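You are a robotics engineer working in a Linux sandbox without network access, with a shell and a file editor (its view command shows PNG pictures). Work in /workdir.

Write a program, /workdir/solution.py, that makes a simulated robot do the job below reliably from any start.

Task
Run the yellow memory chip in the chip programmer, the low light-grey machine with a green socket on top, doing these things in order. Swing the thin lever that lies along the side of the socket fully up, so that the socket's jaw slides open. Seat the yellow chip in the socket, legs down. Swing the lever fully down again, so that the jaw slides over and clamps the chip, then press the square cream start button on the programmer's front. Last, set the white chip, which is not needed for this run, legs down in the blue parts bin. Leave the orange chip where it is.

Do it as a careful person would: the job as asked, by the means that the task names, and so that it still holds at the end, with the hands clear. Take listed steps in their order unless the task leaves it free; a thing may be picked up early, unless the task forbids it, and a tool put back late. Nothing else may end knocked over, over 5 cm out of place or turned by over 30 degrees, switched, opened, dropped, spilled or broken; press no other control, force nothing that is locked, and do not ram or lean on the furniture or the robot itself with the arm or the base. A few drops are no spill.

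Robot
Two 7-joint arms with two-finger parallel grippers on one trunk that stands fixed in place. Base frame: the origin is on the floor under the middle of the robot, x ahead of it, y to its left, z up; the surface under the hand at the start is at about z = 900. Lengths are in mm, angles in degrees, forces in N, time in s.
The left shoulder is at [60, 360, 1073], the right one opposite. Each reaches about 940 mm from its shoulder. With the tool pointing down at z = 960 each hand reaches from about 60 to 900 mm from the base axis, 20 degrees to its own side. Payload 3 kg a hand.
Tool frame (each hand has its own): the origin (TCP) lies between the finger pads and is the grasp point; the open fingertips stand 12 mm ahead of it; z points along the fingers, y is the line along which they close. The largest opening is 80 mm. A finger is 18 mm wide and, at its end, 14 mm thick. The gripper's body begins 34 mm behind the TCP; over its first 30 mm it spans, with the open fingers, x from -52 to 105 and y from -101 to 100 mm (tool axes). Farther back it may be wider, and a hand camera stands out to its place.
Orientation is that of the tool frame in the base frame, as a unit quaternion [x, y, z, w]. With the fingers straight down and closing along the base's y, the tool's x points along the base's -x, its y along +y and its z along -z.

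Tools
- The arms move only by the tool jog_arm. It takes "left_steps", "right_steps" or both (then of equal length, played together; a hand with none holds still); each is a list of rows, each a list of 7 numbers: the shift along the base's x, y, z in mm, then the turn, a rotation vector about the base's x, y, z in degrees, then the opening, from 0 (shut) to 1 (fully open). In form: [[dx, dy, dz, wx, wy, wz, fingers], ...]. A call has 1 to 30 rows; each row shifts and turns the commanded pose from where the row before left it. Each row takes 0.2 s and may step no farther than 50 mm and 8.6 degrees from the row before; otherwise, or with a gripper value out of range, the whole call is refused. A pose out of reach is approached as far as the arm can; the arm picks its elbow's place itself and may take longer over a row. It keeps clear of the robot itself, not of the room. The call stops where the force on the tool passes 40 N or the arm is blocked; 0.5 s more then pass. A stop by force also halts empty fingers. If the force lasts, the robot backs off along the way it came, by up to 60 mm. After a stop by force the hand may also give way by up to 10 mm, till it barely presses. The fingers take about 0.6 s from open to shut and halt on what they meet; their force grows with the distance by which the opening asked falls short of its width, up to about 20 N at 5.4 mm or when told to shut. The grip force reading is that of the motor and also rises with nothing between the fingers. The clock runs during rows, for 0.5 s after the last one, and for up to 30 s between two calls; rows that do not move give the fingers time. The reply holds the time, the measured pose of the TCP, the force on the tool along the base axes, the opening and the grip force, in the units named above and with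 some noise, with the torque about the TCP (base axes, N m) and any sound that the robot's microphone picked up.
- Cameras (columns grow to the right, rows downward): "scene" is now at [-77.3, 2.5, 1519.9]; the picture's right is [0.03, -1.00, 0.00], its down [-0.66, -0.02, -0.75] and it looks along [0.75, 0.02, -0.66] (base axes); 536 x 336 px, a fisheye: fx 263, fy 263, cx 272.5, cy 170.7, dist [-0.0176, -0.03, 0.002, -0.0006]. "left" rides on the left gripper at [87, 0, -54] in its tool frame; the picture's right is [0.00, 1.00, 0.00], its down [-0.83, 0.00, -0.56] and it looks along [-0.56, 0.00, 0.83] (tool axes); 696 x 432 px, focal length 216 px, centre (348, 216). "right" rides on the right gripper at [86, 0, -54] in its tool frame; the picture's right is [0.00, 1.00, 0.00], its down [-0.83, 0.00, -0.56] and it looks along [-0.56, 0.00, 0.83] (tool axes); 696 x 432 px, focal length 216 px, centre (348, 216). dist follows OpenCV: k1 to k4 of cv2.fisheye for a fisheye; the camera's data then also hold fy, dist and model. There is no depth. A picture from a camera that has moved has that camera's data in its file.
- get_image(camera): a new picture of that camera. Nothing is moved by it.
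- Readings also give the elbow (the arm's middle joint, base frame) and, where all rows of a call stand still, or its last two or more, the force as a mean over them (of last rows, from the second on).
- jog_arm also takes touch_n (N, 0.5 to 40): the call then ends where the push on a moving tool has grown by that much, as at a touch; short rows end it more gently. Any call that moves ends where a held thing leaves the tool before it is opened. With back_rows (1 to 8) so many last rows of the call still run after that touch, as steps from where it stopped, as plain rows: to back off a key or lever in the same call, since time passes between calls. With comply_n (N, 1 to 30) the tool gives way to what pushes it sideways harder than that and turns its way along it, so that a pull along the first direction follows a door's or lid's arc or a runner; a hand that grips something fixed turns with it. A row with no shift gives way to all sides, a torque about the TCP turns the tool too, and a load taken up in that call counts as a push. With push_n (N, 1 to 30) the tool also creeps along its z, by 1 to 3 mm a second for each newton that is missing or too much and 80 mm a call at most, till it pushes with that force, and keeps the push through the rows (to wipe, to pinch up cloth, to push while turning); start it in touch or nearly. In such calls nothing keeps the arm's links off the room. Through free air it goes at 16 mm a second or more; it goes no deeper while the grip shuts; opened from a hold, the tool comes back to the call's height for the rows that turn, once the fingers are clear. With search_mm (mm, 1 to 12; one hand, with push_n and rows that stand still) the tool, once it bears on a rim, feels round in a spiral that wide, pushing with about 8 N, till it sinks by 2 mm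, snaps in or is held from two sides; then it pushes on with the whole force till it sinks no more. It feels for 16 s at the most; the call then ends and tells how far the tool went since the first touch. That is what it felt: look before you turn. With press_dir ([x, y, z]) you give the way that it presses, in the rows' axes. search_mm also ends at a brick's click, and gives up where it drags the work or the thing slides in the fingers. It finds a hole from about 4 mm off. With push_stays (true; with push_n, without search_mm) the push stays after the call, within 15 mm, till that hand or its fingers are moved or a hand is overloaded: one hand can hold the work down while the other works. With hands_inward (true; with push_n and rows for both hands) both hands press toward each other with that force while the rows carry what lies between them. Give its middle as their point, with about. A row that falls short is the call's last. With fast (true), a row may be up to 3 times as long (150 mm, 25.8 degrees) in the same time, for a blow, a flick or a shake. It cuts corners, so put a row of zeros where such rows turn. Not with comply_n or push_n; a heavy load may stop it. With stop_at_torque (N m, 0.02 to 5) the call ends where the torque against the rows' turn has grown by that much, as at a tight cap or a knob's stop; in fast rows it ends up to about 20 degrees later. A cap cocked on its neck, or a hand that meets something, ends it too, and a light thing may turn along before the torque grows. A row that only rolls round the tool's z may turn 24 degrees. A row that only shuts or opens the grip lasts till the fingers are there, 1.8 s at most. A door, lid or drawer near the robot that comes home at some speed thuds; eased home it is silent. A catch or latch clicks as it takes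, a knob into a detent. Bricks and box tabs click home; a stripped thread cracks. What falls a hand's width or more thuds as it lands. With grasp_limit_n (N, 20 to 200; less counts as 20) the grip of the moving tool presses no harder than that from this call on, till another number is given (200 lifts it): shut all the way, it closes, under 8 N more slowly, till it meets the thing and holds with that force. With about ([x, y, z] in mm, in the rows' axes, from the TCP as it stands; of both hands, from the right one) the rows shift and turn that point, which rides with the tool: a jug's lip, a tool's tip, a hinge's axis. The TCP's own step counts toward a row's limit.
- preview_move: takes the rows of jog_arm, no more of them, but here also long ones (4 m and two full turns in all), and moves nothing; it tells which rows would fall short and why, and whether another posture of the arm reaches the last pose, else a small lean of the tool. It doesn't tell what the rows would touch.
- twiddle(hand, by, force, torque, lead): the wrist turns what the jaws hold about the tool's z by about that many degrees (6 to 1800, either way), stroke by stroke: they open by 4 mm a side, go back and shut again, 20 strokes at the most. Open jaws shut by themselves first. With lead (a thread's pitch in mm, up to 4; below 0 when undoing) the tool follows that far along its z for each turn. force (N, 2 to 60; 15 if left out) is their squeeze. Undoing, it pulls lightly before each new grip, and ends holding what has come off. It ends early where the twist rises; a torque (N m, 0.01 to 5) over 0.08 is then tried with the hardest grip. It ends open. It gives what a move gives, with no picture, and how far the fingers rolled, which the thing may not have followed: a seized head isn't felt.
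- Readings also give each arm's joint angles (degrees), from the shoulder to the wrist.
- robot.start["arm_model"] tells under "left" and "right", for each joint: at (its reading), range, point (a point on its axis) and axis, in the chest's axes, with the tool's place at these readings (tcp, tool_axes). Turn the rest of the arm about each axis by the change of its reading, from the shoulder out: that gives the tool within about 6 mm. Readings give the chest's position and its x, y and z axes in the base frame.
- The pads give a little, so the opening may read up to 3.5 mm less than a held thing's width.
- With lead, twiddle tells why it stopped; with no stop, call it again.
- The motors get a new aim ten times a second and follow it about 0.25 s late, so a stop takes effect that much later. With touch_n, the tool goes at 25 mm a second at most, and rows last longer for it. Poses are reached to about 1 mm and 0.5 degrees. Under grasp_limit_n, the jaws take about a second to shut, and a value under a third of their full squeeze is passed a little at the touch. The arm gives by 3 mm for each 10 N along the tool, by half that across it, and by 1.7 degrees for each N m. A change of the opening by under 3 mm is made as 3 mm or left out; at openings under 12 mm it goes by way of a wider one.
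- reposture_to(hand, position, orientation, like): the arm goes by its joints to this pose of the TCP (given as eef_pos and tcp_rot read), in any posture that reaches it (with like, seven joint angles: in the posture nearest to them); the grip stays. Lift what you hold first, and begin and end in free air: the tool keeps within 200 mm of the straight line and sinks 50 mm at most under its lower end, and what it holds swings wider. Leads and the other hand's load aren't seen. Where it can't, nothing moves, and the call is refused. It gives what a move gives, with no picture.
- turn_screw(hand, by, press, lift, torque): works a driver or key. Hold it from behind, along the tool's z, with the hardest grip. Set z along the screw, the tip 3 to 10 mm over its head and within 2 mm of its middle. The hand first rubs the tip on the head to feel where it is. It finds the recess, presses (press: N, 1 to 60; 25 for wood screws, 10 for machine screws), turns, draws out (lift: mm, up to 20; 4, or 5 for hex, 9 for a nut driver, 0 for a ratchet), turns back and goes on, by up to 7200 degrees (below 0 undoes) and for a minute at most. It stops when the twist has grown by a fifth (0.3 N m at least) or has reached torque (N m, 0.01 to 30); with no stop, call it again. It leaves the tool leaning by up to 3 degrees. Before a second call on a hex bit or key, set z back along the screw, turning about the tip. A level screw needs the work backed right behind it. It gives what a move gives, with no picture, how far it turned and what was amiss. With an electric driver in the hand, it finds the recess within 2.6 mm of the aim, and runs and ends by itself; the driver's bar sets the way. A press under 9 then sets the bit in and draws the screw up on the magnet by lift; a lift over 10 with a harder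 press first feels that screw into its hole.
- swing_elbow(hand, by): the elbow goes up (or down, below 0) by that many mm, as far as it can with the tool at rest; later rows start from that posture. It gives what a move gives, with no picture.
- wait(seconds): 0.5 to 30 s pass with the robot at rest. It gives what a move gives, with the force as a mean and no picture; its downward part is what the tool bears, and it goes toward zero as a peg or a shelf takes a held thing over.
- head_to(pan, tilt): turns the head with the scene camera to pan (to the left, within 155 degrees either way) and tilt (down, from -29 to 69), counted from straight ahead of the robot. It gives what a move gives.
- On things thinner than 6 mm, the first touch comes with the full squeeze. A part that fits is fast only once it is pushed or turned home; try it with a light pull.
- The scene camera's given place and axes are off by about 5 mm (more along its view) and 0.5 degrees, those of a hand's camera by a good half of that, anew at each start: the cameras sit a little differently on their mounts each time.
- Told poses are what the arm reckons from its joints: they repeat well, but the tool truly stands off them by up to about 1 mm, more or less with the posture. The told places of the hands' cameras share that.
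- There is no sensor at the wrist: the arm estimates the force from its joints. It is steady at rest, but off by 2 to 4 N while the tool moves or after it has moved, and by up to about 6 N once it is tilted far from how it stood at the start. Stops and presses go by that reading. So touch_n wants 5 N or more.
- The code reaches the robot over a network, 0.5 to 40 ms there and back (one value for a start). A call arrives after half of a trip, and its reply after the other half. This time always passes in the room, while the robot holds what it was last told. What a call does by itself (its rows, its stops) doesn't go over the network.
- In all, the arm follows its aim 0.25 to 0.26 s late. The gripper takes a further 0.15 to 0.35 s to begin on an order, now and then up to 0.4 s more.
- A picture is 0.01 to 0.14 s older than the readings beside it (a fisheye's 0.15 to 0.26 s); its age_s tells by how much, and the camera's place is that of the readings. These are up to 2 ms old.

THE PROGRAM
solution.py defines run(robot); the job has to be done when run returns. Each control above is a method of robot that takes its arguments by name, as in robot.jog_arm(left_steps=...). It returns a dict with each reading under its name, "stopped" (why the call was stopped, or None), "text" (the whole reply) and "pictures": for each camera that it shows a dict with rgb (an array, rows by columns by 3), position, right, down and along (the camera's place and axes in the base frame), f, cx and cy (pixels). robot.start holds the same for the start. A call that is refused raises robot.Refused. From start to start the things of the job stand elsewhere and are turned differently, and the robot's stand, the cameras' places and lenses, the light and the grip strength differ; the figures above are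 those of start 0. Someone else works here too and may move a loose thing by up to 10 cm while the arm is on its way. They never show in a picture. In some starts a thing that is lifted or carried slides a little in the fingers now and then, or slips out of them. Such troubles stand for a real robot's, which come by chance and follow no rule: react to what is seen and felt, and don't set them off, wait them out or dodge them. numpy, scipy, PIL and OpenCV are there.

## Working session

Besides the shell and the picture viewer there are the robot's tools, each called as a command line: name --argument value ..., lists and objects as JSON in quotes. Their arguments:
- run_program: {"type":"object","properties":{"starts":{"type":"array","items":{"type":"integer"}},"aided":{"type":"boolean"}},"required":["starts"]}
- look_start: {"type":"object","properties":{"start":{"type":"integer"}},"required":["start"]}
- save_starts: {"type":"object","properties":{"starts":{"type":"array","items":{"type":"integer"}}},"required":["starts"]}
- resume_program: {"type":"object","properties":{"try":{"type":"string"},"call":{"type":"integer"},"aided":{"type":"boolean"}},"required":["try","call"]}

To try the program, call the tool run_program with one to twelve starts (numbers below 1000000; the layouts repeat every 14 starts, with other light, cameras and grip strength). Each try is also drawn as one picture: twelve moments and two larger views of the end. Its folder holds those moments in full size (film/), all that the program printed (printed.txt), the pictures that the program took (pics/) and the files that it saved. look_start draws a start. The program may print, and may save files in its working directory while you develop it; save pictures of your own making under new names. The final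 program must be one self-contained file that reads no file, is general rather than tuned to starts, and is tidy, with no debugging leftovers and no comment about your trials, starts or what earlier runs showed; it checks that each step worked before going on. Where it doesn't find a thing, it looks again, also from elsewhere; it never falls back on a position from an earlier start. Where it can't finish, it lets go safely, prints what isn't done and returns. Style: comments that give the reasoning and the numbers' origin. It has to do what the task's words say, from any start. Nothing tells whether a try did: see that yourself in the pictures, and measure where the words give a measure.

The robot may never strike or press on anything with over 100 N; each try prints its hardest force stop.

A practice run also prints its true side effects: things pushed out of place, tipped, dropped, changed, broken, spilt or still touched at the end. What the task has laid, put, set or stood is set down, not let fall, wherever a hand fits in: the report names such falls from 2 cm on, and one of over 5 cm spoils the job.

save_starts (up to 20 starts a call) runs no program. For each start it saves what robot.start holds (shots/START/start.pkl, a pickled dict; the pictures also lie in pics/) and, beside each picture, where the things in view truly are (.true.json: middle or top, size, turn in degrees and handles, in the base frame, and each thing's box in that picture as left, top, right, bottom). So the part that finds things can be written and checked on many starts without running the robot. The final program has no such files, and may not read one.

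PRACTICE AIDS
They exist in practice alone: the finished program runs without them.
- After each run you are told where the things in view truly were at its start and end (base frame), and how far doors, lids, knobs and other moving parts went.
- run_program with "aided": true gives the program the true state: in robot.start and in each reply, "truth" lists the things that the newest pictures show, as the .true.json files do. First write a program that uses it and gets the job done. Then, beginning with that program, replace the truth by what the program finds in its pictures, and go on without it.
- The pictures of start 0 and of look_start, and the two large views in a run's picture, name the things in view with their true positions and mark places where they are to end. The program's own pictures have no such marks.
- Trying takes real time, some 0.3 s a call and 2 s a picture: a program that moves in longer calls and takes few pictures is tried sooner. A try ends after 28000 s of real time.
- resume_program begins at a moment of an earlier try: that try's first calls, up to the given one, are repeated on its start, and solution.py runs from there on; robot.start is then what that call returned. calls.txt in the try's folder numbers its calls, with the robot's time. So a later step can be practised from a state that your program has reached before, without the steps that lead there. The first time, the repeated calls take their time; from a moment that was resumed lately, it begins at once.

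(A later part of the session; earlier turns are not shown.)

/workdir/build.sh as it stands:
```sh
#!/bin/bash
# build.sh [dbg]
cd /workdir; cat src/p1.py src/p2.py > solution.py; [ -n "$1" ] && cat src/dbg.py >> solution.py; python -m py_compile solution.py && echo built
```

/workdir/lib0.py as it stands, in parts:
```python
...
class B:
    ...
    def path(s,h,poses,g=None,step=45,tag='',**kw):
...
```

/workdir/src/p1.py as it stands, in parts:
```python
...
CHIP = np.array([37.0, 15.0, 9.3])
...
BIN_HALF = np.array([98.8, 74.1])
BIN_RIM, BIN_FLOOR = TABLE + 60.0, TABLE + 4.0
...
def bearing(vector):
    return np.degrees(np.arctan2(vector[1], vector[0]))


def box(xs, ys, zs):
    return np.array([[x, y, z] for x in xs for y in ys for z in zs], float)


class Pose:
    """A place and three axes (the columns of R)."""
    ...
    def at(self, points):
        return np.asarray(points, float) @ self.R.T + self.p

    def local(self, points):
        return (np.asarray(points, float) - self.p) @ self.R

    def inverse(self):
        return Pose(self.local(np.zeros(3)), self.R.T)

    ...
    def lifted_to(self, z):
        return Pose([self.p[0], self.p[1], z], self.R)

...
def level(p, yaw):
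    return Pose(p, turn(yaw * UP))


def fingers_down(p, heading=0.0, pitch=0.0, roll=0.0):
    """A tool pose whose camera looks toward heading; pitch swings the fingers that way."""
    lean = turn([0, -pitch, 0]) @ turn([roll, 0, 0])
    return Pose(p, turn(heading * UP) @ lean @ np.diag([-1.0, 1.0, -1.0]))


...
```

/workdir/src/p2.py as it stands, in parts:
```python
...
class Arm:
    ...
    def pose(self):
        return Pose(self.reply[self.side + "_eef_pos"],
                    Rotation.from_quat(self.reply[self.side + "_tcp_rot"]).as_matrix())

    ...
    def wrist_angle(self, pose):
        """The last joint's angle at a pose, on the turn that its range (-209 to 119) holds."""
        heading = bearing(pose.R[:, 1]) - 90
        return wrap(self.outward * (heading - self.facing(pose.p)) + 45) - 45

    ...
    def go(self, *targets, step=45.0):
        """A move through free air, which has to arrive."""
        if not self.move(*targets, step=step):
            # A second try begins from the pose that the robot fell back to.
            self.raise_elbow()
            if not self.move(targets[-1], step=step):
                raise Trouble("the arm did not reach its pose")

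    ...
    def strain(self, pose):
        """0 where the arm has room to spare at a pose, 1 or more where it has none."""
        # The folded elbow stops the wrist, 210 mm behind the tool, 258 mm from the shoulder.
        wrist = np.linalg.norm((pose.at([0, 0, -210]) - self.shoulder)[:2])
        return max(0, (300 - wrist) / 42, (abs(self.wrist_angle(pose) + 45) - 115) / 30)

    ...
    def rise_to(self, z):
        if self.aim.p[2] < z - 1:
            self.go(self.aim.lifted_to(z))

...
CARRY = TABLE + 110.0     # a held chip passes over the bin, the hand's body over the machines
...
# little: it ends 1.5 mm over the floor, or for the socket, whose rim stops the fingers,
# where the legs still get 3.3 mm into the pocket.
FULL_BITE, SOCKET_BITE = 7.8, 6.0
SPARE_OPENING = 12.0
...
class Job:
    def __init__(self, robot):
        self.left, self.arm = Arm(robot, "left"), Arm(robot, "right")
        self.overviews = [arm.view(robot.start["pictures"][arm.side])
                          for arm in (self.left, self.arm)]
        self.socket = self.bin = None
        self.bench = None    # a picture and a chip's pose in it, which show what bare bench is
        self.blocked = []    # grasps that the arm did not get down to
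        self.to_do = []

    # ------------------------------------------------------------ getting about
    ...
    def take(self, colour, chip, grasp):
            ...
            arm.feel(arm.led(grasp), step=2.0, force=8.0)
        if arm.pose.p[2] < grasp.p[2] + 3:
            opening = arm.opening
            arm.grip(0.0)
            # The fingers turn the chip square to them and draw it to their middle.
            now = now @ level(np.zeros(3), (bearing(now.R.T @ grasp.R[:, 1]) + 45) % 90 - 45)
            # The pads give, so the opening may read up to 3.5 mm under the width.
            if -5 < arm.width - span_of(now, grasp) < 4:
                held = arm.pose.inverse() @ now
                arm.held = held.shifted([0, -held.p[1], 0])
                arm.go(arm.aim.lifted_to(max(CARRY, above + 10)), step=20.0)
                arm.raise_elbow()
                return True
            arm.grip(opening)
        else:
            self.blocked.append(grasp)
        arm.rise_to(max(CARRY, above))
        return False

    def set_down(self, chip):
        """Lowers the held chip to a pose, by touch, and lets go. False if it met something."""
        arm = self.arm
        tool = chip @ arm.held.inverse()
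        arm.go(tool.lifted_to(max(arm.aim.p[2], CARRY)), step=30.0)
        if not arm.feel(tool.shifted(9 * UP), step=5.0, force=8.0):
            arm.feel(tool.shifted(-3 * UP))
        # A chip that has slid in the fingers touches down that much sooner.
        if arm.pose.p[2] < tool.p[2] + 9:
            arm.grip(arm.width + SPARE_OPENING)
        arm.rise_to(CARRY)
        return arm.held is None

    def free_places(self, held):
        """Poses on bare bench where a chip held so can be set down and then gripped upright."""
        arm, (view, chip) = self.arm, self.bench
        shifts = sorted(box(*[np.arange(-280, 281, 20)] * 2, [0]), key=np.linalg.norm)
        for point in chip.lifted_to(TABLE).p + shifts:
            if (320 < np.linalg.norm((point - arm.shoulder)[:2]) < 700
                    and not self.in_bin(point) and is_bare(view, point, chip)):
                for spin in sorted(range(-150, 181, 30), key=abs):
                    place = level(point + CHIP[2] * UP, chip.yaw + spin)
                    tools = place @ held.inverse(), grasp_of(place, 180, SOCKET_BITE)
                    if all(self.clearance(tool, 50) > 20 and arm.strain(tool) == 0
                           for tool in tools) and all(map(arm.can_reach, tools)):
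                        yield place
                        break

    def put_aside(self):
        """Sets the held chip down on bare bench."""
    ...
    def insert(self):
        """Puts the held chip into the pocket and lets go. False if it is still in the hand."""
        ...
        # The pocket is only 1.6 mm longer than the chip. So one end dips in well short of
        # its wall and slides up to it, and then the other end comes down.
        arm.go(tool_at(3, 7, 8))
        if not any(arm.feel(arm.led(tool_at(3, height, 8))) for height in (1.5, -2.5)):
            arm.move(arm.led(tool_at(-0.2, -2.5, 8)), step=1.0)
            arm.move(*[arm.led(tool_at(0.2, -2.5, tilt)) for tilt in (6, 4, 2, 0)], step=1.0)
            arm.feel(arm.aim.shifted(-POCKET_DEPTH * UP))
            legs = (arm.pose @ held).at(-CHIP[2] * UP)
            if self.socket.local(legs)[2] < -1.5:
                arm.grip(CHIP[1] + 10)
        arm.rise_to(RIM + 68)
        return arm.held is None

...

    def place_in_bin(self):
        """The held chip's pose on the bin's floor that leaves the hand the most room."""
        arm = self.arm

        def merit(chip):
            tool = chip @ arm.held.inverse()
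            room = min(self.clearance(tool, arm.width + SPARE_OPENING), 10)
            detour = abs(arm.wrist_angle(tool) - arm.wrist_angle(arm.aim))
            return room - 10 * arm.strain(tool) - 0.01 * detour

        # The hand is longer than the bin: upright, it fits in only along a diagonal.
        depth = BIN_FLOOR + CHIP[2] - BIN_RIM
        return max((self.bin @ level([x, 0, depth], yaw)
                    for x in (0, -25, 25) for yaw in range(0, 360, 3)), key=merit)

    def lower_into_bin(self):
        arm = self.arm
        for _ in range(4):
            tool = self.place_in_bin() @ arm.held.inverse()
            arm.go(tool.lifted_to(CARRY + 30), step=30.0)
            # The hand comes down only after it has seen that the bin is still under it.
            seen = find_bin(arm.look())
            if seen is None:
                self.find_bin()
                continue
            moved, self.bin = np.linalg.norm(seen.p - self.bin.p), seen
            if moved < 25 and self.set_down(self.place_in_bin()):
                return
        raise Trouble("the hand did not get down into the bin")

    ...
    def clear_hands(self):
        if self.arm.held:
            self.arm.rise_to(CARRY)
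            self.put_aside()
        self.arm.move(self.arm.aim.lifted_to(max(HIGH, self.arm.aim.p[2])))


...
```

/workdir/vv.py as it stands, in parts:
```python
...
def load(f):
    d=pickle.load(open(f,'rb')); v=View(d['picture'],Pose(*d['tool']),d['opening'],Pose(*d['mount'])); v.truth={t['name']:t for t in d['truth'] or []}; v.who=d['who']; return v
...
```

```bash
cd /workdir && cat > binstat.py <<'E'
import glob,re,sys
import numpy as np
np.set_printoptions(precision=1,suppress=True,linewidth=200)
from collections import defaultdict
S=defaultdict(list)
for d in sorted(glob.glob('runs/01[0-9]_*')+glob.glob('runs/00[89]_*')):
    try: L=open(d+'/log.txt').read().split('\n')
    except: continue
    who=None;T=None
    for l in L:
        if re.match(r'v\d\d',l): who=l[4:22];T=None;n=l[:3]
        m=re.search(r'T parts bin \[(.*)\] (\S+)',l)
        if m: T=np.array([float(x) for x in m[1].split(',')]);Y=float(m[2])
        m=re.search(r'> find_bin \[(.*)\] yaw (\S+)',l)
        if m and T is not None:
            p=np.array([float(x) for x in m[1].split()]); e=np.linalg.norm((p-T)[:2]); S[who].append((e,(float(m[2])-Y+90)%180-90,d[5:],n))
for k,v in S.items():
    e=np.array([x[0] for x in v]); print(k,len(v),np.percentile(e,[50,90,100]),[(round(a,1),round(b,1),c,n) for a,b,c,n in sorted(v)[-5:]])
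E
python binstat.py
```

```text
bin_white 20 [1.2 1.8 2.5] [(np.float64(1.7), -0.4, '010_start13', 'v18'), (np.float64(1.8), -0.4, '009_start2', 'v16'), (np.float64(1.8), -0.5, '009_start2', 'v15'), (np.float64(2.0), -0.5, '010_start13', 'v19'), (np.float64(2.5), 0.2, '009_start8', 'v15')]
look_from<close_lo 3 [1.1 2.3 2.6] [(np.float64(0.4), 0.5, '009_start9', 'v09'), (np.float64(1.1), 0.5, '009_start9', 'v05'), (np.float64(2.6), -0.3, '009_start11', 'v05')]
look_from<measure< 38 [1.6 3.  3. ] [(np.float64(3.0), -0.3, '010_start11', 'v22'), (np.float64(3.0), -0.4, '010_start11', 'v16'), (np.float64(3.0), -0.3, '010_start11', 'v13'), (np.float64(3.0), -0.5, '010_start11', 'v10'), (np.float64(3.0), 0.0, '015_start25', 'v07')]
look_from<overview 56 [1.6 2.  2.3] [(np.float64(2.0), 0.0, '015_start15', 'v15'), (np.float64(2.2), -0.6, '015_start19', 'v21'), (np.float64(2.3), -0.3, '015_start24', 'v23'), (np.float64(2.3), -0.2, '015_start24', 'v18'), (np.float64(2.3), -0.2, '015_start24', 'v18')]
lower_into_bin<bin 19 [ 1.5  5.8 15.7] [(np.float64(2.2), -0.3, '011_start6', 'v19'), (np.float64(3.1), 0.2, '015_start18', 'v26'), (np.float64(4.7), -0.8, '015_start18', 'v23'), (np.float64(10.3), -0.7, '015_start18', 'v24'), (np.float64(15.7), 0.2, '015_start18', 'v25')]
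take<bin_white 2 [0.9 1.1 1.2] [(np.float64(0.5), 0.2, '013_start0', 'v24'), (np.float64(1.2), -0.1, '013_start3', 'v30')]
take<seat_yellow 1 [3.1 3.1 3.1] [(np.float64(3.1), -0.7, '015_start39', 'v08')]
```

```bash
cd /workdir && for d in runs/015_* runs/011_* runs/013_*; do echo $d; grep -E "measure_held|insert" $d/log.txt | grep -v -E "^v|travel|rise_to" | cut -c1-125 | sed -e 's/<seat_yellow//' -e 's/w 1[0-9.]* j7.*J[-0-9,]*//' | tail -n 9 | head -8; done 2>&1 | head -120
```

```text
runs/015_start14
    > measure_held [0.  0.  5.8] yaw -0.1 tilt 0.5
  m t70.8 insert [-0.6 -0.3 24.7] err [-0.8  0.1  0.2] 0.4 F [-0.3 -0.5  0.5]   
  m t72.6 <genexpr><insert [-0.3  0.1 19.5] err [-1.1  0.3  0.7] 0.4 F [1.3 1.  1.4] 
  m t74.1 <genexpr><insert [ 0.1 -0.1 14.4] err [-1.3  0.1  0. ] 0.4 F [-0.1  0.7 -0.1] 
  m t75.5 insert [ 0.6  2.8 15.1] err [-1.3 -0.6  0.1] 0.4 F [-3.2 -1.9  1.9]   
  m t76.8 insert [-0.1  0.9 13.1] err [-1.3 -0.4  0.6] 0.2 F [-4.2 -3.1  2.6]   
  m t78.4 insert [-0.1  0.9 13.2] err [-1.3 -0.4  5.4] 0.1 F [-2.7 -1.7  0.4]  stoppe
  m t79.4 grip<insert [-0.6  2.6 13.2] err [0.8 1.6 0. ] 0.0 F [0.8 1.3 1.9] w 24.6 j7 -78/-69 J-7,46,-27  
runs/015_start15
    > measure_held [0.1 0.1 6.5] yaw 0.2 tilt 0.2
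  m t65.0 insert [-0.6  0.2 24.8] err [-0.5  0.4 -0.4] 0.1 F [-0.5  0.8  1.1]   
  m t66.7 <genexpr><insert [ 0.9  0.7 20.7] err [0.4 0.1 0.6] 0.1 F [-1.8  0.2  1.9] 
  m t68.4 <genexpr><insert [-0.1  0.3 14.6] err [ 0.2  0.3 -0.4] 0.1 F [-1.2 -0.4 -0.2] 
  m t69.7 insert [ 0.2  2.8 16.7] err [-0.2 -0.3  0.6] 0.2 F [-0.8 -1.3  0.8]   
  m t71.2 insert [ 0.3  1.5 13.6] err [0.5 0.1 0.9] 0.3 F [-0.5 -0.6  1. ]   
  m t72.7 insert [ 0.3  1.3 13.3] err [0.4 0.  5.3] 0.3 F [ 0.6 -0.8  1.1]  stopped 
  m t73.6 grip<insert [ 0.3  1.3 13.3] err [0. 0. 0.] 0.0 F [ 0.8 -0.5  0.7] w 24.6 j7 -73/-70 J-18,43,-10  
runs/015_start16
    > measure_held [0.  0.  7.8] yaw -0.1 tilt 0.3
  m t74.3 insert [ 0.7 -0.2 26.5] err [ 0.1 -0.9 -0.1] 0.1 F [-1.2  0.5  0.1]   
  m t76.0 <genexpr><insert [-0.4  0.9 20.9] err [ 0.1 -0.3 -0.2] 0.1 F [-1.1  0.3 -0.1] 
  m t77.4 <genexpr><insert [-0.   0.3 16.2] err [ 0.1 -0.3 -1.1] 0.1 F [-1.3  0.2  0.9] 
  m t78.7 insert [-0.3  3.  17.6] err [-0.5 -0.6 -0.5] 0.2 F [ 0.2 -0.4 -0.2]   
  m t80.2 insert [ 0.4  1.4 14.6] err [ 0.3 -0.3 -0.6] 0.1 F [-0.5 -0.6  1.2]   
  m t81.8 insert [ 0.5  1.3 12.5] err [ 0.3 -0.5  2. ] 0.1 F [-1.7 -0.2  3.7]   
  m t83.1 grip<insert [ 0.6  1.4 12.5] err [ 0.5 -0.5  2. ] 0.2 F [-1.7 -0.6  4.6] w 24.5 j7 -77/-70 J-9,45,-23  
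runs/015_start17
    > measure_held [-0.2 -0.1  6.8] yaw 0.1 tilt 0.2
  m t71.1 insert [ 0.5 -1.1 26.1] err [-0.4 -1.2  0.5] 0.2 F [ 1.5  0.6 -0.3]   
  m t73.8 <genexpr><insert [-0.9  0.5 20.1] err [-0.6 -0.3  0.6] 0.2 F [-0.1 -1.4 -0.2] 
  m t75.3 <genexpr><insert [ 0.2 -0.5 16.5] err [-0.8 -0.8  1. ] 0.2 F [0.  0.1 0.1] 
  m t76.7 insert [ 0.7  3.4 16.3] err [-0.1 -1.2  1.2] 0.2 F [-1.3 -1.6  0.4]   
  m t78.2 insert [-0.6  0.7 14.3] err [-0.2 -0.6  1.9] 0.2 F [ 0.   0.3 -0.1]   
  m t79.8 insert [-0.5  0.8 13.1] err [-0.1 -0.6  5.4] 0.2 F [0.3 0.1 1.4]  stopped i
  m t81.0 grip<insert [-0.5  0.8 13.2] err [0.  0.  0.1] 0.0 F [0.3 0.2 0.7] w 25.5 j7 -72/-70 J-20,43,-7  
runs/015_start18
    > measure_held [0.4 0.1 7.4] yaw 0.2 tilt 0.3
  m t83.1 insert [ 1.6  0.4 27.2] err [ 0.8 -1.3  1.2] 0.3 F [ 1.6 -0.4  1.7]   
  m t85.0 <genexpr><insert [ 0.1  0.7 20. ] err [ 0.8 -1.4  0.7] 0.2 F [ 1.7 -0.7  0.5] 
  m t86.4 <genexpr><insert [-0.1  0.7 16.3] err [ 0.6 -1.3  0.5] 0.2 F [1.  0.1 1.2] 
  m t87.7 insert [ 0.6  3.2 16.5] err [ 0.3 -2.2  0.5] 0.2 F [-0.3 -1.9  1.2]   
  m t89.0 insert [-0.3  1.1 13.9] err [ 0.1 -1.8  0.3] 0.3 F [-1.5 -1.7  0. ]   
  m t90.8 insert [ 0.   0.9 12.8] err [ 0.2 -2.2  3.9] 0.3 F [-0.1  0.6  0.8]  stopp
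  m t91.9 grip<insert [-0.7  1.9 12.9] err [0.2 1.2 0.1] 0.0 F [1.1 0.3 0. ] w 24.5 j7 -75/-69 J-13,44,-18  
runs/015_start19
    > measure_held [1.9 0.2 6.6] yaw 0.3 tilt 0.9
  m t82.8 insert [ 0.4  3.  24.1] err [ 0.7  0.4 -1. ] 0.5 F [ 2.   0.1 -0.7]   
  m t85.1 <genexpr><insert [-0.3  2.8 20.8] err [0.9 1.2 0.2] 0.5 F [2.1 0.1 0.3]   
  m t86.8 <genexpr><insert [ 0.1  2.8 15.3] err [ 1.3  1.6 -0.1] 0.5 F [2.2 0.1 0.8] 
  m t88.0 insert [ 0.3  2.9 15.4] err [-0.3 -0.2 -0.2] 0.4 F [-0.7 -2.1  1. ]   
  m t89.5 insert [ 0.9  2.6 13.8] err [ 0.2 -0.8  0.1] 0.3 F [-0.7 -3.4  0.3]   
  m t90.7 insert [ 0.9  2.6 13.9] err [ 0.2 -0.8  4.9] 0.2 F [-0.1 -1.9  0.3]  stopped
  m t91.8 grip<insert [ 0.3  6.  13.9] err [2.  2.8 0. ] 0.5 F [1.7 1.2 0. ] w 25.4 j7 -69/-69 J-25,44,1  
runs/015_start20
    > measure_held [ 0.1 -0.1  6.7] yaw 0.2 tilt 0.4
  m t74.2 insert [-0.8  0.8 26.2] err [-0.1  0.8  0.8] 0.2 F [-0.1  1.8 -2.5]   
  m t76.2 <genexpr><insert [-0.3  0.6 19.4] err [-0.1  1.1  0.2] 0.2 F [-0.4  0.5 -1.1] 
  m t77.5 <genexpr><insert [-0.1  0.4 15.9] err [0.  1.1 0.2] 0.2 F [-0.2  0.6 -2.5] 
  m t78.8 insert [-0.2  3.3 15.8] err [-0.2  1.   0. ] 0.2 F [-0.3  0.6 -2.5]   
  m t80.2 insert [ 0.2  0.5 14.1] err [-0.1  0.6  0.6] 0.4 F [-0.2  0.6 -2.1]   
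  m t81.9 insert [-0.3  0.9 12.8] err [-0.2  1.3  4. ] 0.4 F [ 0.1  0.7 -1.5]  stoppe
  m t83.1 grip<insert [-0.4  0.9 12.8] err [-0.1  0.   0. ] 0.0 F [ 0.1  0.6 -3. ] w 24.6 j7 -79/-71 J-8,45,-25  
runs/015_start24
    > measure_held [-0.5 -0.   6.2] yaw -0.3 tilt 0.8
  m t106.2 insert [-0.4 -1.  25.6] err [-0.7 -0.3  0.7] 0.3 F [-0.9  1.6  1.1]   
  m t108.2 <genexpr><insert [ 0.5 -0.6 18.3] err [-0.5 -1.  -0.4] 0.3 F [-0.7 -0.6  1.2] 
  m t109.3 <genexpr><insert [-0.1  0.2 15.8] err [-0.1 -0.6 -0. ] 0.3 F [ 0.3 -0.3  1. ] 
  m t110.4 insert [ 0.4  2.1 15.9] err [-0.3 -1.5  0.5] 0.3 F [-1.  -0.9  0.4]   
  m t111.9 insert [-0.8  0.7 12.9] err [-0.4 -0.6  0.5] 0.3 F [ 0.8 -1.3  3. ]   
  m t112.9 insert [-1.   1.  12.9] err [-0.4 -0.3  5.2] 0.3 F [ 1.6 -0.8  1.6]  stop
  m t114.0 grip<insert [-0.3  1.4 12.9] err [ 0.8 -0.2  0. ] 0.0 F [ 0.9 -0.5  0.8] w 24.7 j7 -77/-73 J-20,38,-11
runs/015_start25
    > measure_held [0.6 0.  6.6] yaw 0.0 tilt 0.3
  m t113.8 insert [-0.9 -0.7 25.8] err [-1.7 -0.5  0.6] 0.3 F [ 1.3  0.6 -0.6]   
  m t115.7 <genexpr><insert [-0.2  1.1 19.3] err [-1.7 -0.2  0.2] 0.3 F [-0.3  0.6 -1.2] 
  m t117.1 <genexpr><insert [-0.5  0.8 15.4] err [-2.1  0.2 -0.1] 0.3 F [ 1.1  1.  -0.1] 
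  m t118.4 insert [ 1.4  3.  15.6] err [-1.8 -1.5 -0.2] 0.3 F [-1.8 -0.3 -0.5]   
  m t119.9 insert [-0.5  1.1 13.4] err [-2.2 -1.3 -0.2] 0.4 F [-2.1 -1.6 -1.6]   
  m t121.3 insert [-0.6  1.1 13.1] err [-2.3 -1.2  4.2] 0.4 F [-0.6 -2.  -0.5]  stoppe
  m t122.4 grip<insert [-0.2  2.9 13.1] err [1.6 1.  0. ] 0.5 F [ 0.   0.1 -0.7] w 25.4 j7 -74/-74 J-28,39,0  
runs/015_start39
    > measure_held [0.9 0.  5.4] yaw -0.0 tilt 0.3
  m t104.2 insert [-0.6  1.4 24.3] err [-0.1  0.8  0.3] 0.3 F [-0.6 -1.1  0.6]   
  m t105.9 <genexpr><insert [-0.   1.1 17. ] err [ 0.   0.9 -1.3] 0.3 F [-1.5 -0.4 -0.1] 
  m t107.0 <genexpr><insert [-0.1  1.1 15. ] err [ 0.1  1.2 -0.8] 0.3 F [-1.5 -0.3 -0.3] 
  m t108.3 insert [ 0.3  2.8 14.6] err [-0.7  0.1 -0.7] 0.3 F [-2.9 -2.6  1.3]   
  m t109.7 insert [ 0.2  1.  13.1] err [-0.9 -0.3  0.1] 0.2 F [-2.6 -3.   2. ]   
  m t111.0 insert [ 0.1  1.  13.2] err [-1.  -0.2  4.9] 0.3 F [-1.9 -3.2  1.2]  stop
  m t112.4 grip<insert [-0.2  2.3 13.3] err [0.7 1.1 0.1] 0.0 F [ 0.  -0.5  0.7] w 24.5 j7 -77/-73 J-20,39,-11  
runs/011_start10
  m t96.4 insert [ 550.3 -553.3 1010.2] err [-0.  -0.1  0.2] 0.2 F [ 0.   0.6 -1.3]   
  m t98.5 insert [-0.7 -0.1 65.8] err [-0.3  0.7  0.8] 0.2 F [ 0.3 -1.  -0.5]   
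    > measure_held [ 0.5 -0.1  8.2] yaw -0.0 tilt 0.7
  m t102.0 insert [-0.3  0.7 27.3] err [-0.2 -0.   0.5] 0.3 F [ 0.9 -0.5 -1.1]   
  m t105.2 insert [-0.4  0.6 18. ] err [-0.3 -0.   0.7] 0.3 F [-0.1 -0.7 -1.1]   
  m t107.4 insert [-0.3  0.8 15.8] err [-0.6 -0.4  0.8] 0.6 F [-3.4 -2.5 -0.8]   
  m t108.9 insert [-0.4  0.9 13.6] err [0.  0.3 2.8] 0.5 F [ 0.4 -2.1  2.5]   
  m t110.8 grip<insert [-0.2  1.1 12.8] err [0.2 0.3 2. ] 0.4 F [ 1.1 -2.2  1.5] w 24.4 j7 -84/-74 J-7,42,-30  
runs/011_start11
  m t100.4 insert [ 547.4 -553.9 1010.9] err [-2.5 -0.4  0.9] 0.4 F [-2.4  1.2  0.6] 
  m t103.3 insert [-0.8 -0.3 64.7] err [-0.6  0.5  0.1] 0.3 F [-5.   0.9  0.8]   
    > measure_held [ 0.  -0.1  6.7] yaw -0.1 tilt 0.2
  m t106.2 insert [-0.9 -0.7 26.1] err [-1.2 -0.   0.7] 0.4 F [-2.6  0.6  0.9]   
  m t108.8 insert [-0.6 -0.2 17.1] err [-0.6  0.1  1.2] 0.5 F [-2.   1.7  1.8]   
  m t110.9 insert [-0.9  0.7 14.6] err [-0.9  0.2  1.1] 0.4 F [-4.   2.2  1.2]   
  m t112.4 insert [-0.5  0.8 13.1] err [0.1 0.7 3.8] 0.4 F [-4.5  2.5  5.3]   
  m t113.3 grip<insert [-0.7  0.5 13.2] err [-0.2  0.7  3.9] 0.5 F [-3.9  2.3  7.6] w 25.2 j7 -78/-73 J-19,39,-13
runs/011_start6
  m t65.2 insert [ 587.1 -517.6 1009.6] err [-0.1 -1.6 -0.4] 0.2 F [ 0.6 -0.1  0.1]   
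  m t67.3 insert [ 0.8 -1.1 63.4] err [ 0.1 -1.2 -1. ] 0.4 F [-0.3 -0.1 -0.3]   
    > measure_held [-0.1  0.1  6.5] yaw -0.0 tilt 0.2
  m t70.2 insert [ 0.8 -1.6 25.2] err [-0.7 -1.8 -0. ] 0.4 F [ 0.6 -0.1  1.2]   
  m t72.7 insert [ 1.  -0.6 15.7] err [ 0.1 -1.2 -0. ] 0.4 F [0.3 0.7 0.5]   
  m t75.6 insert [ 1.  -0.1 13.5] err [-0.1 -1.4  0.2] 0.5 F [0.2 0.7 3.4]   
  m t76.8 insert [ 1.  -0.1 13.6] err [ 0.5 -0.8  4.5] 0.4 F [0.6 1.1 2.3]  stopped 
  m t78.6 grip<insert [ 1.  -0.1 13.6] err [0. 0. 0.] 0.2 F [1.2 0.3 1.6] w 24.6 j7 -76/-70 J-11,44,-20  
runs/011_start7
  m t68.8 insert [ 585.6 -517.8 1010.7] err [0.6 0.5 0.7] 0.3 F [-0.8  1.2  0.9]   
  m t71.0 insert [-1.   1.7 64.9] err [-0.3  1.   0.7] 0.4 F [0.2 1.  0.3]   
```

```bash
cd /workdir && cp src/p2.py src/p2_015.py && python - <<'E'
s=open('src/p2.py').read()
def rep(a,b):
    global s
    assert s.count(a)==1,(s.count(a),a)
    s=s.replace(a,b)
rep('''# where the legs still get 3.3 mm into the pocket.
FULL_BITE, SOCKET_BITE = 7.8, 6.0''','''# where the legs still get halfway into the pocket.
FULL_BITE, SOCKET_BITE = 7.8, 5.7''')
rep('''        self.blocked = []    # grasps that the arm did not get down to
''','''        self.blocked = []    # grasps that the arm did not get down to
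        self.picked_at = None
''')
rep('''                held = arm.pose.inverse() @ now
''','''                held, self.picked_at = arm.pose.inverse() @ now, grasp
''')
rep('''    def set_down(self, chip):
        """Lowers the held chip to a pose, by touch, and lets go. False if it met something."""
        arm = self.arm
        tool = chip @ arm.held.inverse()
''','''    def set_down(self, tool):
        """Lowers the hand to a pose, by touch, and lets go. False if it met something."""
        arm = self.arm
''')
rep('''        # A chip that has slid in the fingers touches down that much sooner.
        if arm.pose.p[2] < tool.p[2] + 9:''','''        # A chip that has slid in the fingers touches down that much sooner, and on the
        # bin's rim the hand's body stops the chip only 9 mm over the floor.
        if arm.pose.p[2] < tool.p[2] + 11:''')
rep('''        """Poses on bare bench where a chip held so can be set down and then gripped upright."""''',
'''        """Tool poses that set a chip held so on bare bench, where it can be gripped upright."""''')
rep('''                        yield place
''','''                        yield tools[0]
''')
rep("if self.socket.local(legs)[2] < -1.5:","if self.socket.local(legs)[2] < -1:")
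a=s.index('    def place_in_bin(self):'); b=s.index('    def lower_into_bin')
s=s[:a]+'''    def place_in_bin(self):
        """The tool's pose with the held chip on the bin's floor."""
        arm = self.arm
        # The hand's body is longer than the bin. It fits in only upright, in the middle and
        # along a diagonal; a chip that it holds aslant touches with an edge and settles flat.
        corners = arm.held.at(box(*np.outer(CHIP[:2] / 2, (-1, 1)), [-CHIP[2]]))
        middle = self.bin.lifted_to(BIN_FLOOR + corners[:, 2].max())
        tools = [middle @ fingers_down(np.zeros(3), heading) for heading in (56, -56, 124, -124)]
        return min(tools, key=lambda tool: 1000 * arm.strain(tool)
                   + abs(arm.wrist_angle(tool) - arm.wrist_angle(arm.aim)))

'''+s[b:]
rep('''            tool = self.place_in_bin() @ arm.held.inverse()
            arm.go(tool.lifted_to(CARRY + 30), step=30.0)''','''            arm.go(self.place_in_bin().lifted_to(CARRY + 30), step=30.0)''')
rep('''            self.arm.rise_to(CARRY)
            self.put_aside()
''','''            self.arm.rise_to(CARRY)
            if not self.set_down(self.picked_at):
                self.put_aside()
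''')
open('src/p2.py','w').write(s)
E
python - <<'E'
import sys; sys.path.insert(0,'/workdir')
import numpy as np
for th in range(30,38):
    t=np.radians(th); print(th, 97.8-(101*np.cos(t)+12*np.sin(t)), 73.1-(101*np.sin(t)+12*np.cos(t)))
E
grep -h -A3 "> place_in_bin" runs/015_start1[4567]/log.txt runs/015_start2*/log.txt | grep -E "place_in_bin|set_down" | cut -c1-120 | head -20; ./build.sh dbg
```

```text
30 4.331434217771687 12.207695154586737
31 5.045645730166001 10.795146825659174
32 5.788111117402522 9.40157715856919
33 6.558604217331833 8.027410648137163
34 7.356890330291833 6.673065878794063
35 8.182726290599277 5.338955397076447
36 9.035860540620618 4.025485585960837
37 9.91603320739884 2.7330565410756122
    > place_in_bin [ 576.5 -169.5  913.3] yaw -20.6 tilt 0.0
    > place_in_bin [ 577.3 -170.   913.3] yaw -20.6 tilt 0.0
  m t153.8 set_down<lower_into_bin<bin_white [ 578.8 -169.7 1039.8] err [ 1.2 -0.4 -0.2] 0.4 F [ 0.3 -1.5  0.1] w 36.3 j
  m t158.9 set_down<lower_into_bin<bin_white [ 579.7 -169.3  926.6] err [ 2.1 -0.  -0.5] 0.3 F [-0.3 -1.5  0.9] w 36.3 j
  m t162.4 set_down<lower_into_bin<bin_white [ 579.2 -169.6  918.1] err [ 1.6 -0.3  3. ] 0.2 F [ 0.  -1.1  0.5] w 36.3 j
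    > place_in_bin [ 593.2 -178.   913.3] yaw -115.0 tilt 0.0
    > place_in_bin [ 592.8 -176.3  913.3] yaw -115.0 tilt 0.0
  m t144.4 set_down<lower_into_bin<bin_white [ 593.  -176.8 1040.9] err [ 0.3 -0.5  0.9] 0.5 F [ 2.   0.  -1.5] w 36.3 j
  m t149.5 set_down<lower_into_bin<bin_white [ 593.1 -176.7  928.1] err [ 0.4 -0.4  1.9] 0.5 F [-0.2 -0.9  0.4] w 36.3 j
  m t152.6 set_down<lower_into_bin<bin_white [ 593.8 -176.7  917.4] err [ 1.1 -0.4  3.2] 0.4 F [-0.7 -1.   1.1] w 36.3 j
    > place_in_bin [ 521.7 -172.9  913.3] yaw -47.3 tilt 0.0
    > place_in_bin [ 522.3 -173.4  913.3] yaw -47.4 tilt 0.0
  m t161.0 set_down<lower_into_bin<bin_white [ 522.2 -172.9 1039.6] err [-0.2  0.4 -0.4] 0.4 F [-1.2 -0.1  1. ] w 36.4 j
  m t166.2 set_down<lower_into_bin<bin_white [ 523.2 -173.8  926.5] err [ 0.8 -0.5 -0.7] 0.4 F [-0.8 -1.1  1.3] w 36.4 j
  m t169.4 set_down<lower_into_bin<bin_white [ 522.8 -173.6  918.2] err [ 0.4 -0.3  3. ] 0.4 F [-0.9 -0.6  2. ] w 36.4 j
    > place_in_bin [ 630.6 -144.6  913.3] yaw -36.1 tilt 0.0
    > place_in_bin [ 631.  -144.1  913.3] yaw -36.1 tilt 0.0
  m t153.0 set_down<lower_into_bin<bin_white [ 632.  -144.4 1039.4] err [-0.1 -1.9 -0.6] 0.3 F [-0.6  0.4 -0.7] w 35.9 j
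  m t158.2 set_down<lower_into_bin<bin_white [ 632.7 -144.3  927.5] err [ 0.6 -1.8 -0.9] 0.3 F [-0.4 -1.1  1.5] w 35.9 j
  m t159.7 set_down<lower_into_bin<bin_white [ 633.  -143.6  927.2] err [ 0.9 -1.1 10.8] 0.4 F [-0.6  0.2  0. ] w 35.9 j
built
```

```bash
cd /workdir && cat > rimstat.py <<'E'
import glob,re,sys,pickle
sys.path.insert(0,'src')
from p1 import *
np.set_printoptions(precision=1,suppress=True,linewidth=200)
for d in sorted(glob.glob('runs/01[0-9]_*')+glob.glob('runs/00[89]_*')):
    try: L=open(d+'/log.txt').read().split('\n')
    except: continue
    for i,l in enumerate(L):
        if re.match(r'v\d\d lower_into_bin',l):
            v=pickle.load(open(d+'/'+l[:3]+'.pkl','rb')); T={t['name']:t for t in v['truth']}
            if 'parts bin' not in T: continue
            B=level(T['parts bin']['top'],T['parts bin']['yaw'])
            ms=[]
            for m in L[i+1:i+14]:
                if re.match(r'v\d\d',m): break
                if m.startswith('  m') and m.split()[2].startswith('set_down'): ms.append(m)
            if not ms: continue
            p=np.array([float(x) for x in re.search(r'\[(.*?)\]',ms[-1])[1].split()])
            R=v['tool'][1]; tool=Pose(p,R)
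            ang=(bearing(B.R.T@R[:,1])+90)%180-90
            c=B.local(tool.at(box((-12,12),(-101,101),[-34])))
            print(d[5:],'z %.1f'%p[2],'ang %.1f'%ang,'tilt %.0f'%tool.tilt,B.local(p)[:2],'room',(BIN_HALF-np.abs(c[:,:2]).max(0)), T['parts bin']['size'] if d.endswith('14') else '')
E
python rimstat.py
```

```text
011_start10 z 923.2 ang 33.1 tilt 1 [ 0.7 -1.7] room [7.  6.8] 
011_start11 z 919.4 ang 32.7 tilt 1 [-2.5 -0.1] room [5.1 9.1] 
011_start6 z 921.3 ang -30.2 tilt 7 [23.5 -0.7] room [-13.7  11.8] 
011_start7 z 919.2 ang 33.6 tilt 1 [1.1 0.7] room [7.3 7.6] 
015_start14 z 918.1 ang -32.4 tilt 1 [ 2. -1.] room [5.4 8.9] [170.0, 120.0]
015_start15 z 917.4 ang 33.2 tilt 1 [ 0.3 -1. ] room [7.7 8. ] 
015_start16 z 918.2 ang -33.4 tilt 0 [0.  0.6] room [7.9 7.5] 
015_start17 z 927.2 ang 89.5 tilt 7 [-25.9   1. ] room [ 55.8 -27.8] 
015_start18 z 928.4 ang 89.6 tilt 7 [-30.7   2.3] room [ 51.  -29.2] 
015_start18 z 928.3 ang 89.2 tilt 8 [-38.   2.] room [ 42.8 -29.2] 
015_start18 z 927.9 ang -89.8 tilt 8 [-41.7   1.3] room [ 40.3 -28.3] 
015_start18 z 928.0 ang -89.3 tilt 8 [-24.3   1.6] room [ 56.8 -28.6] 
015_start19 z 918.0 ang 32.2 tilt 4 [-0.8 -0. ] room [6.5 8.1] 
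015_start20 z 927.7 ang -90.0 tilt 7 [22.9  0.4] room [ 68.4 -27.3] 
015_start24 z 917.2 ang 33.3 tilt 0 [-1.1  0.2] room [6.7 8.2] 
015_start25 z 918.0 ang 34.0 tilt 0 [ 1.6 -1.8] room [6.9 6. ] 
015_start39 z 917.5 ang 33.1 tilt 1 [-0.9  1.2] room [7.  7.5] 
```

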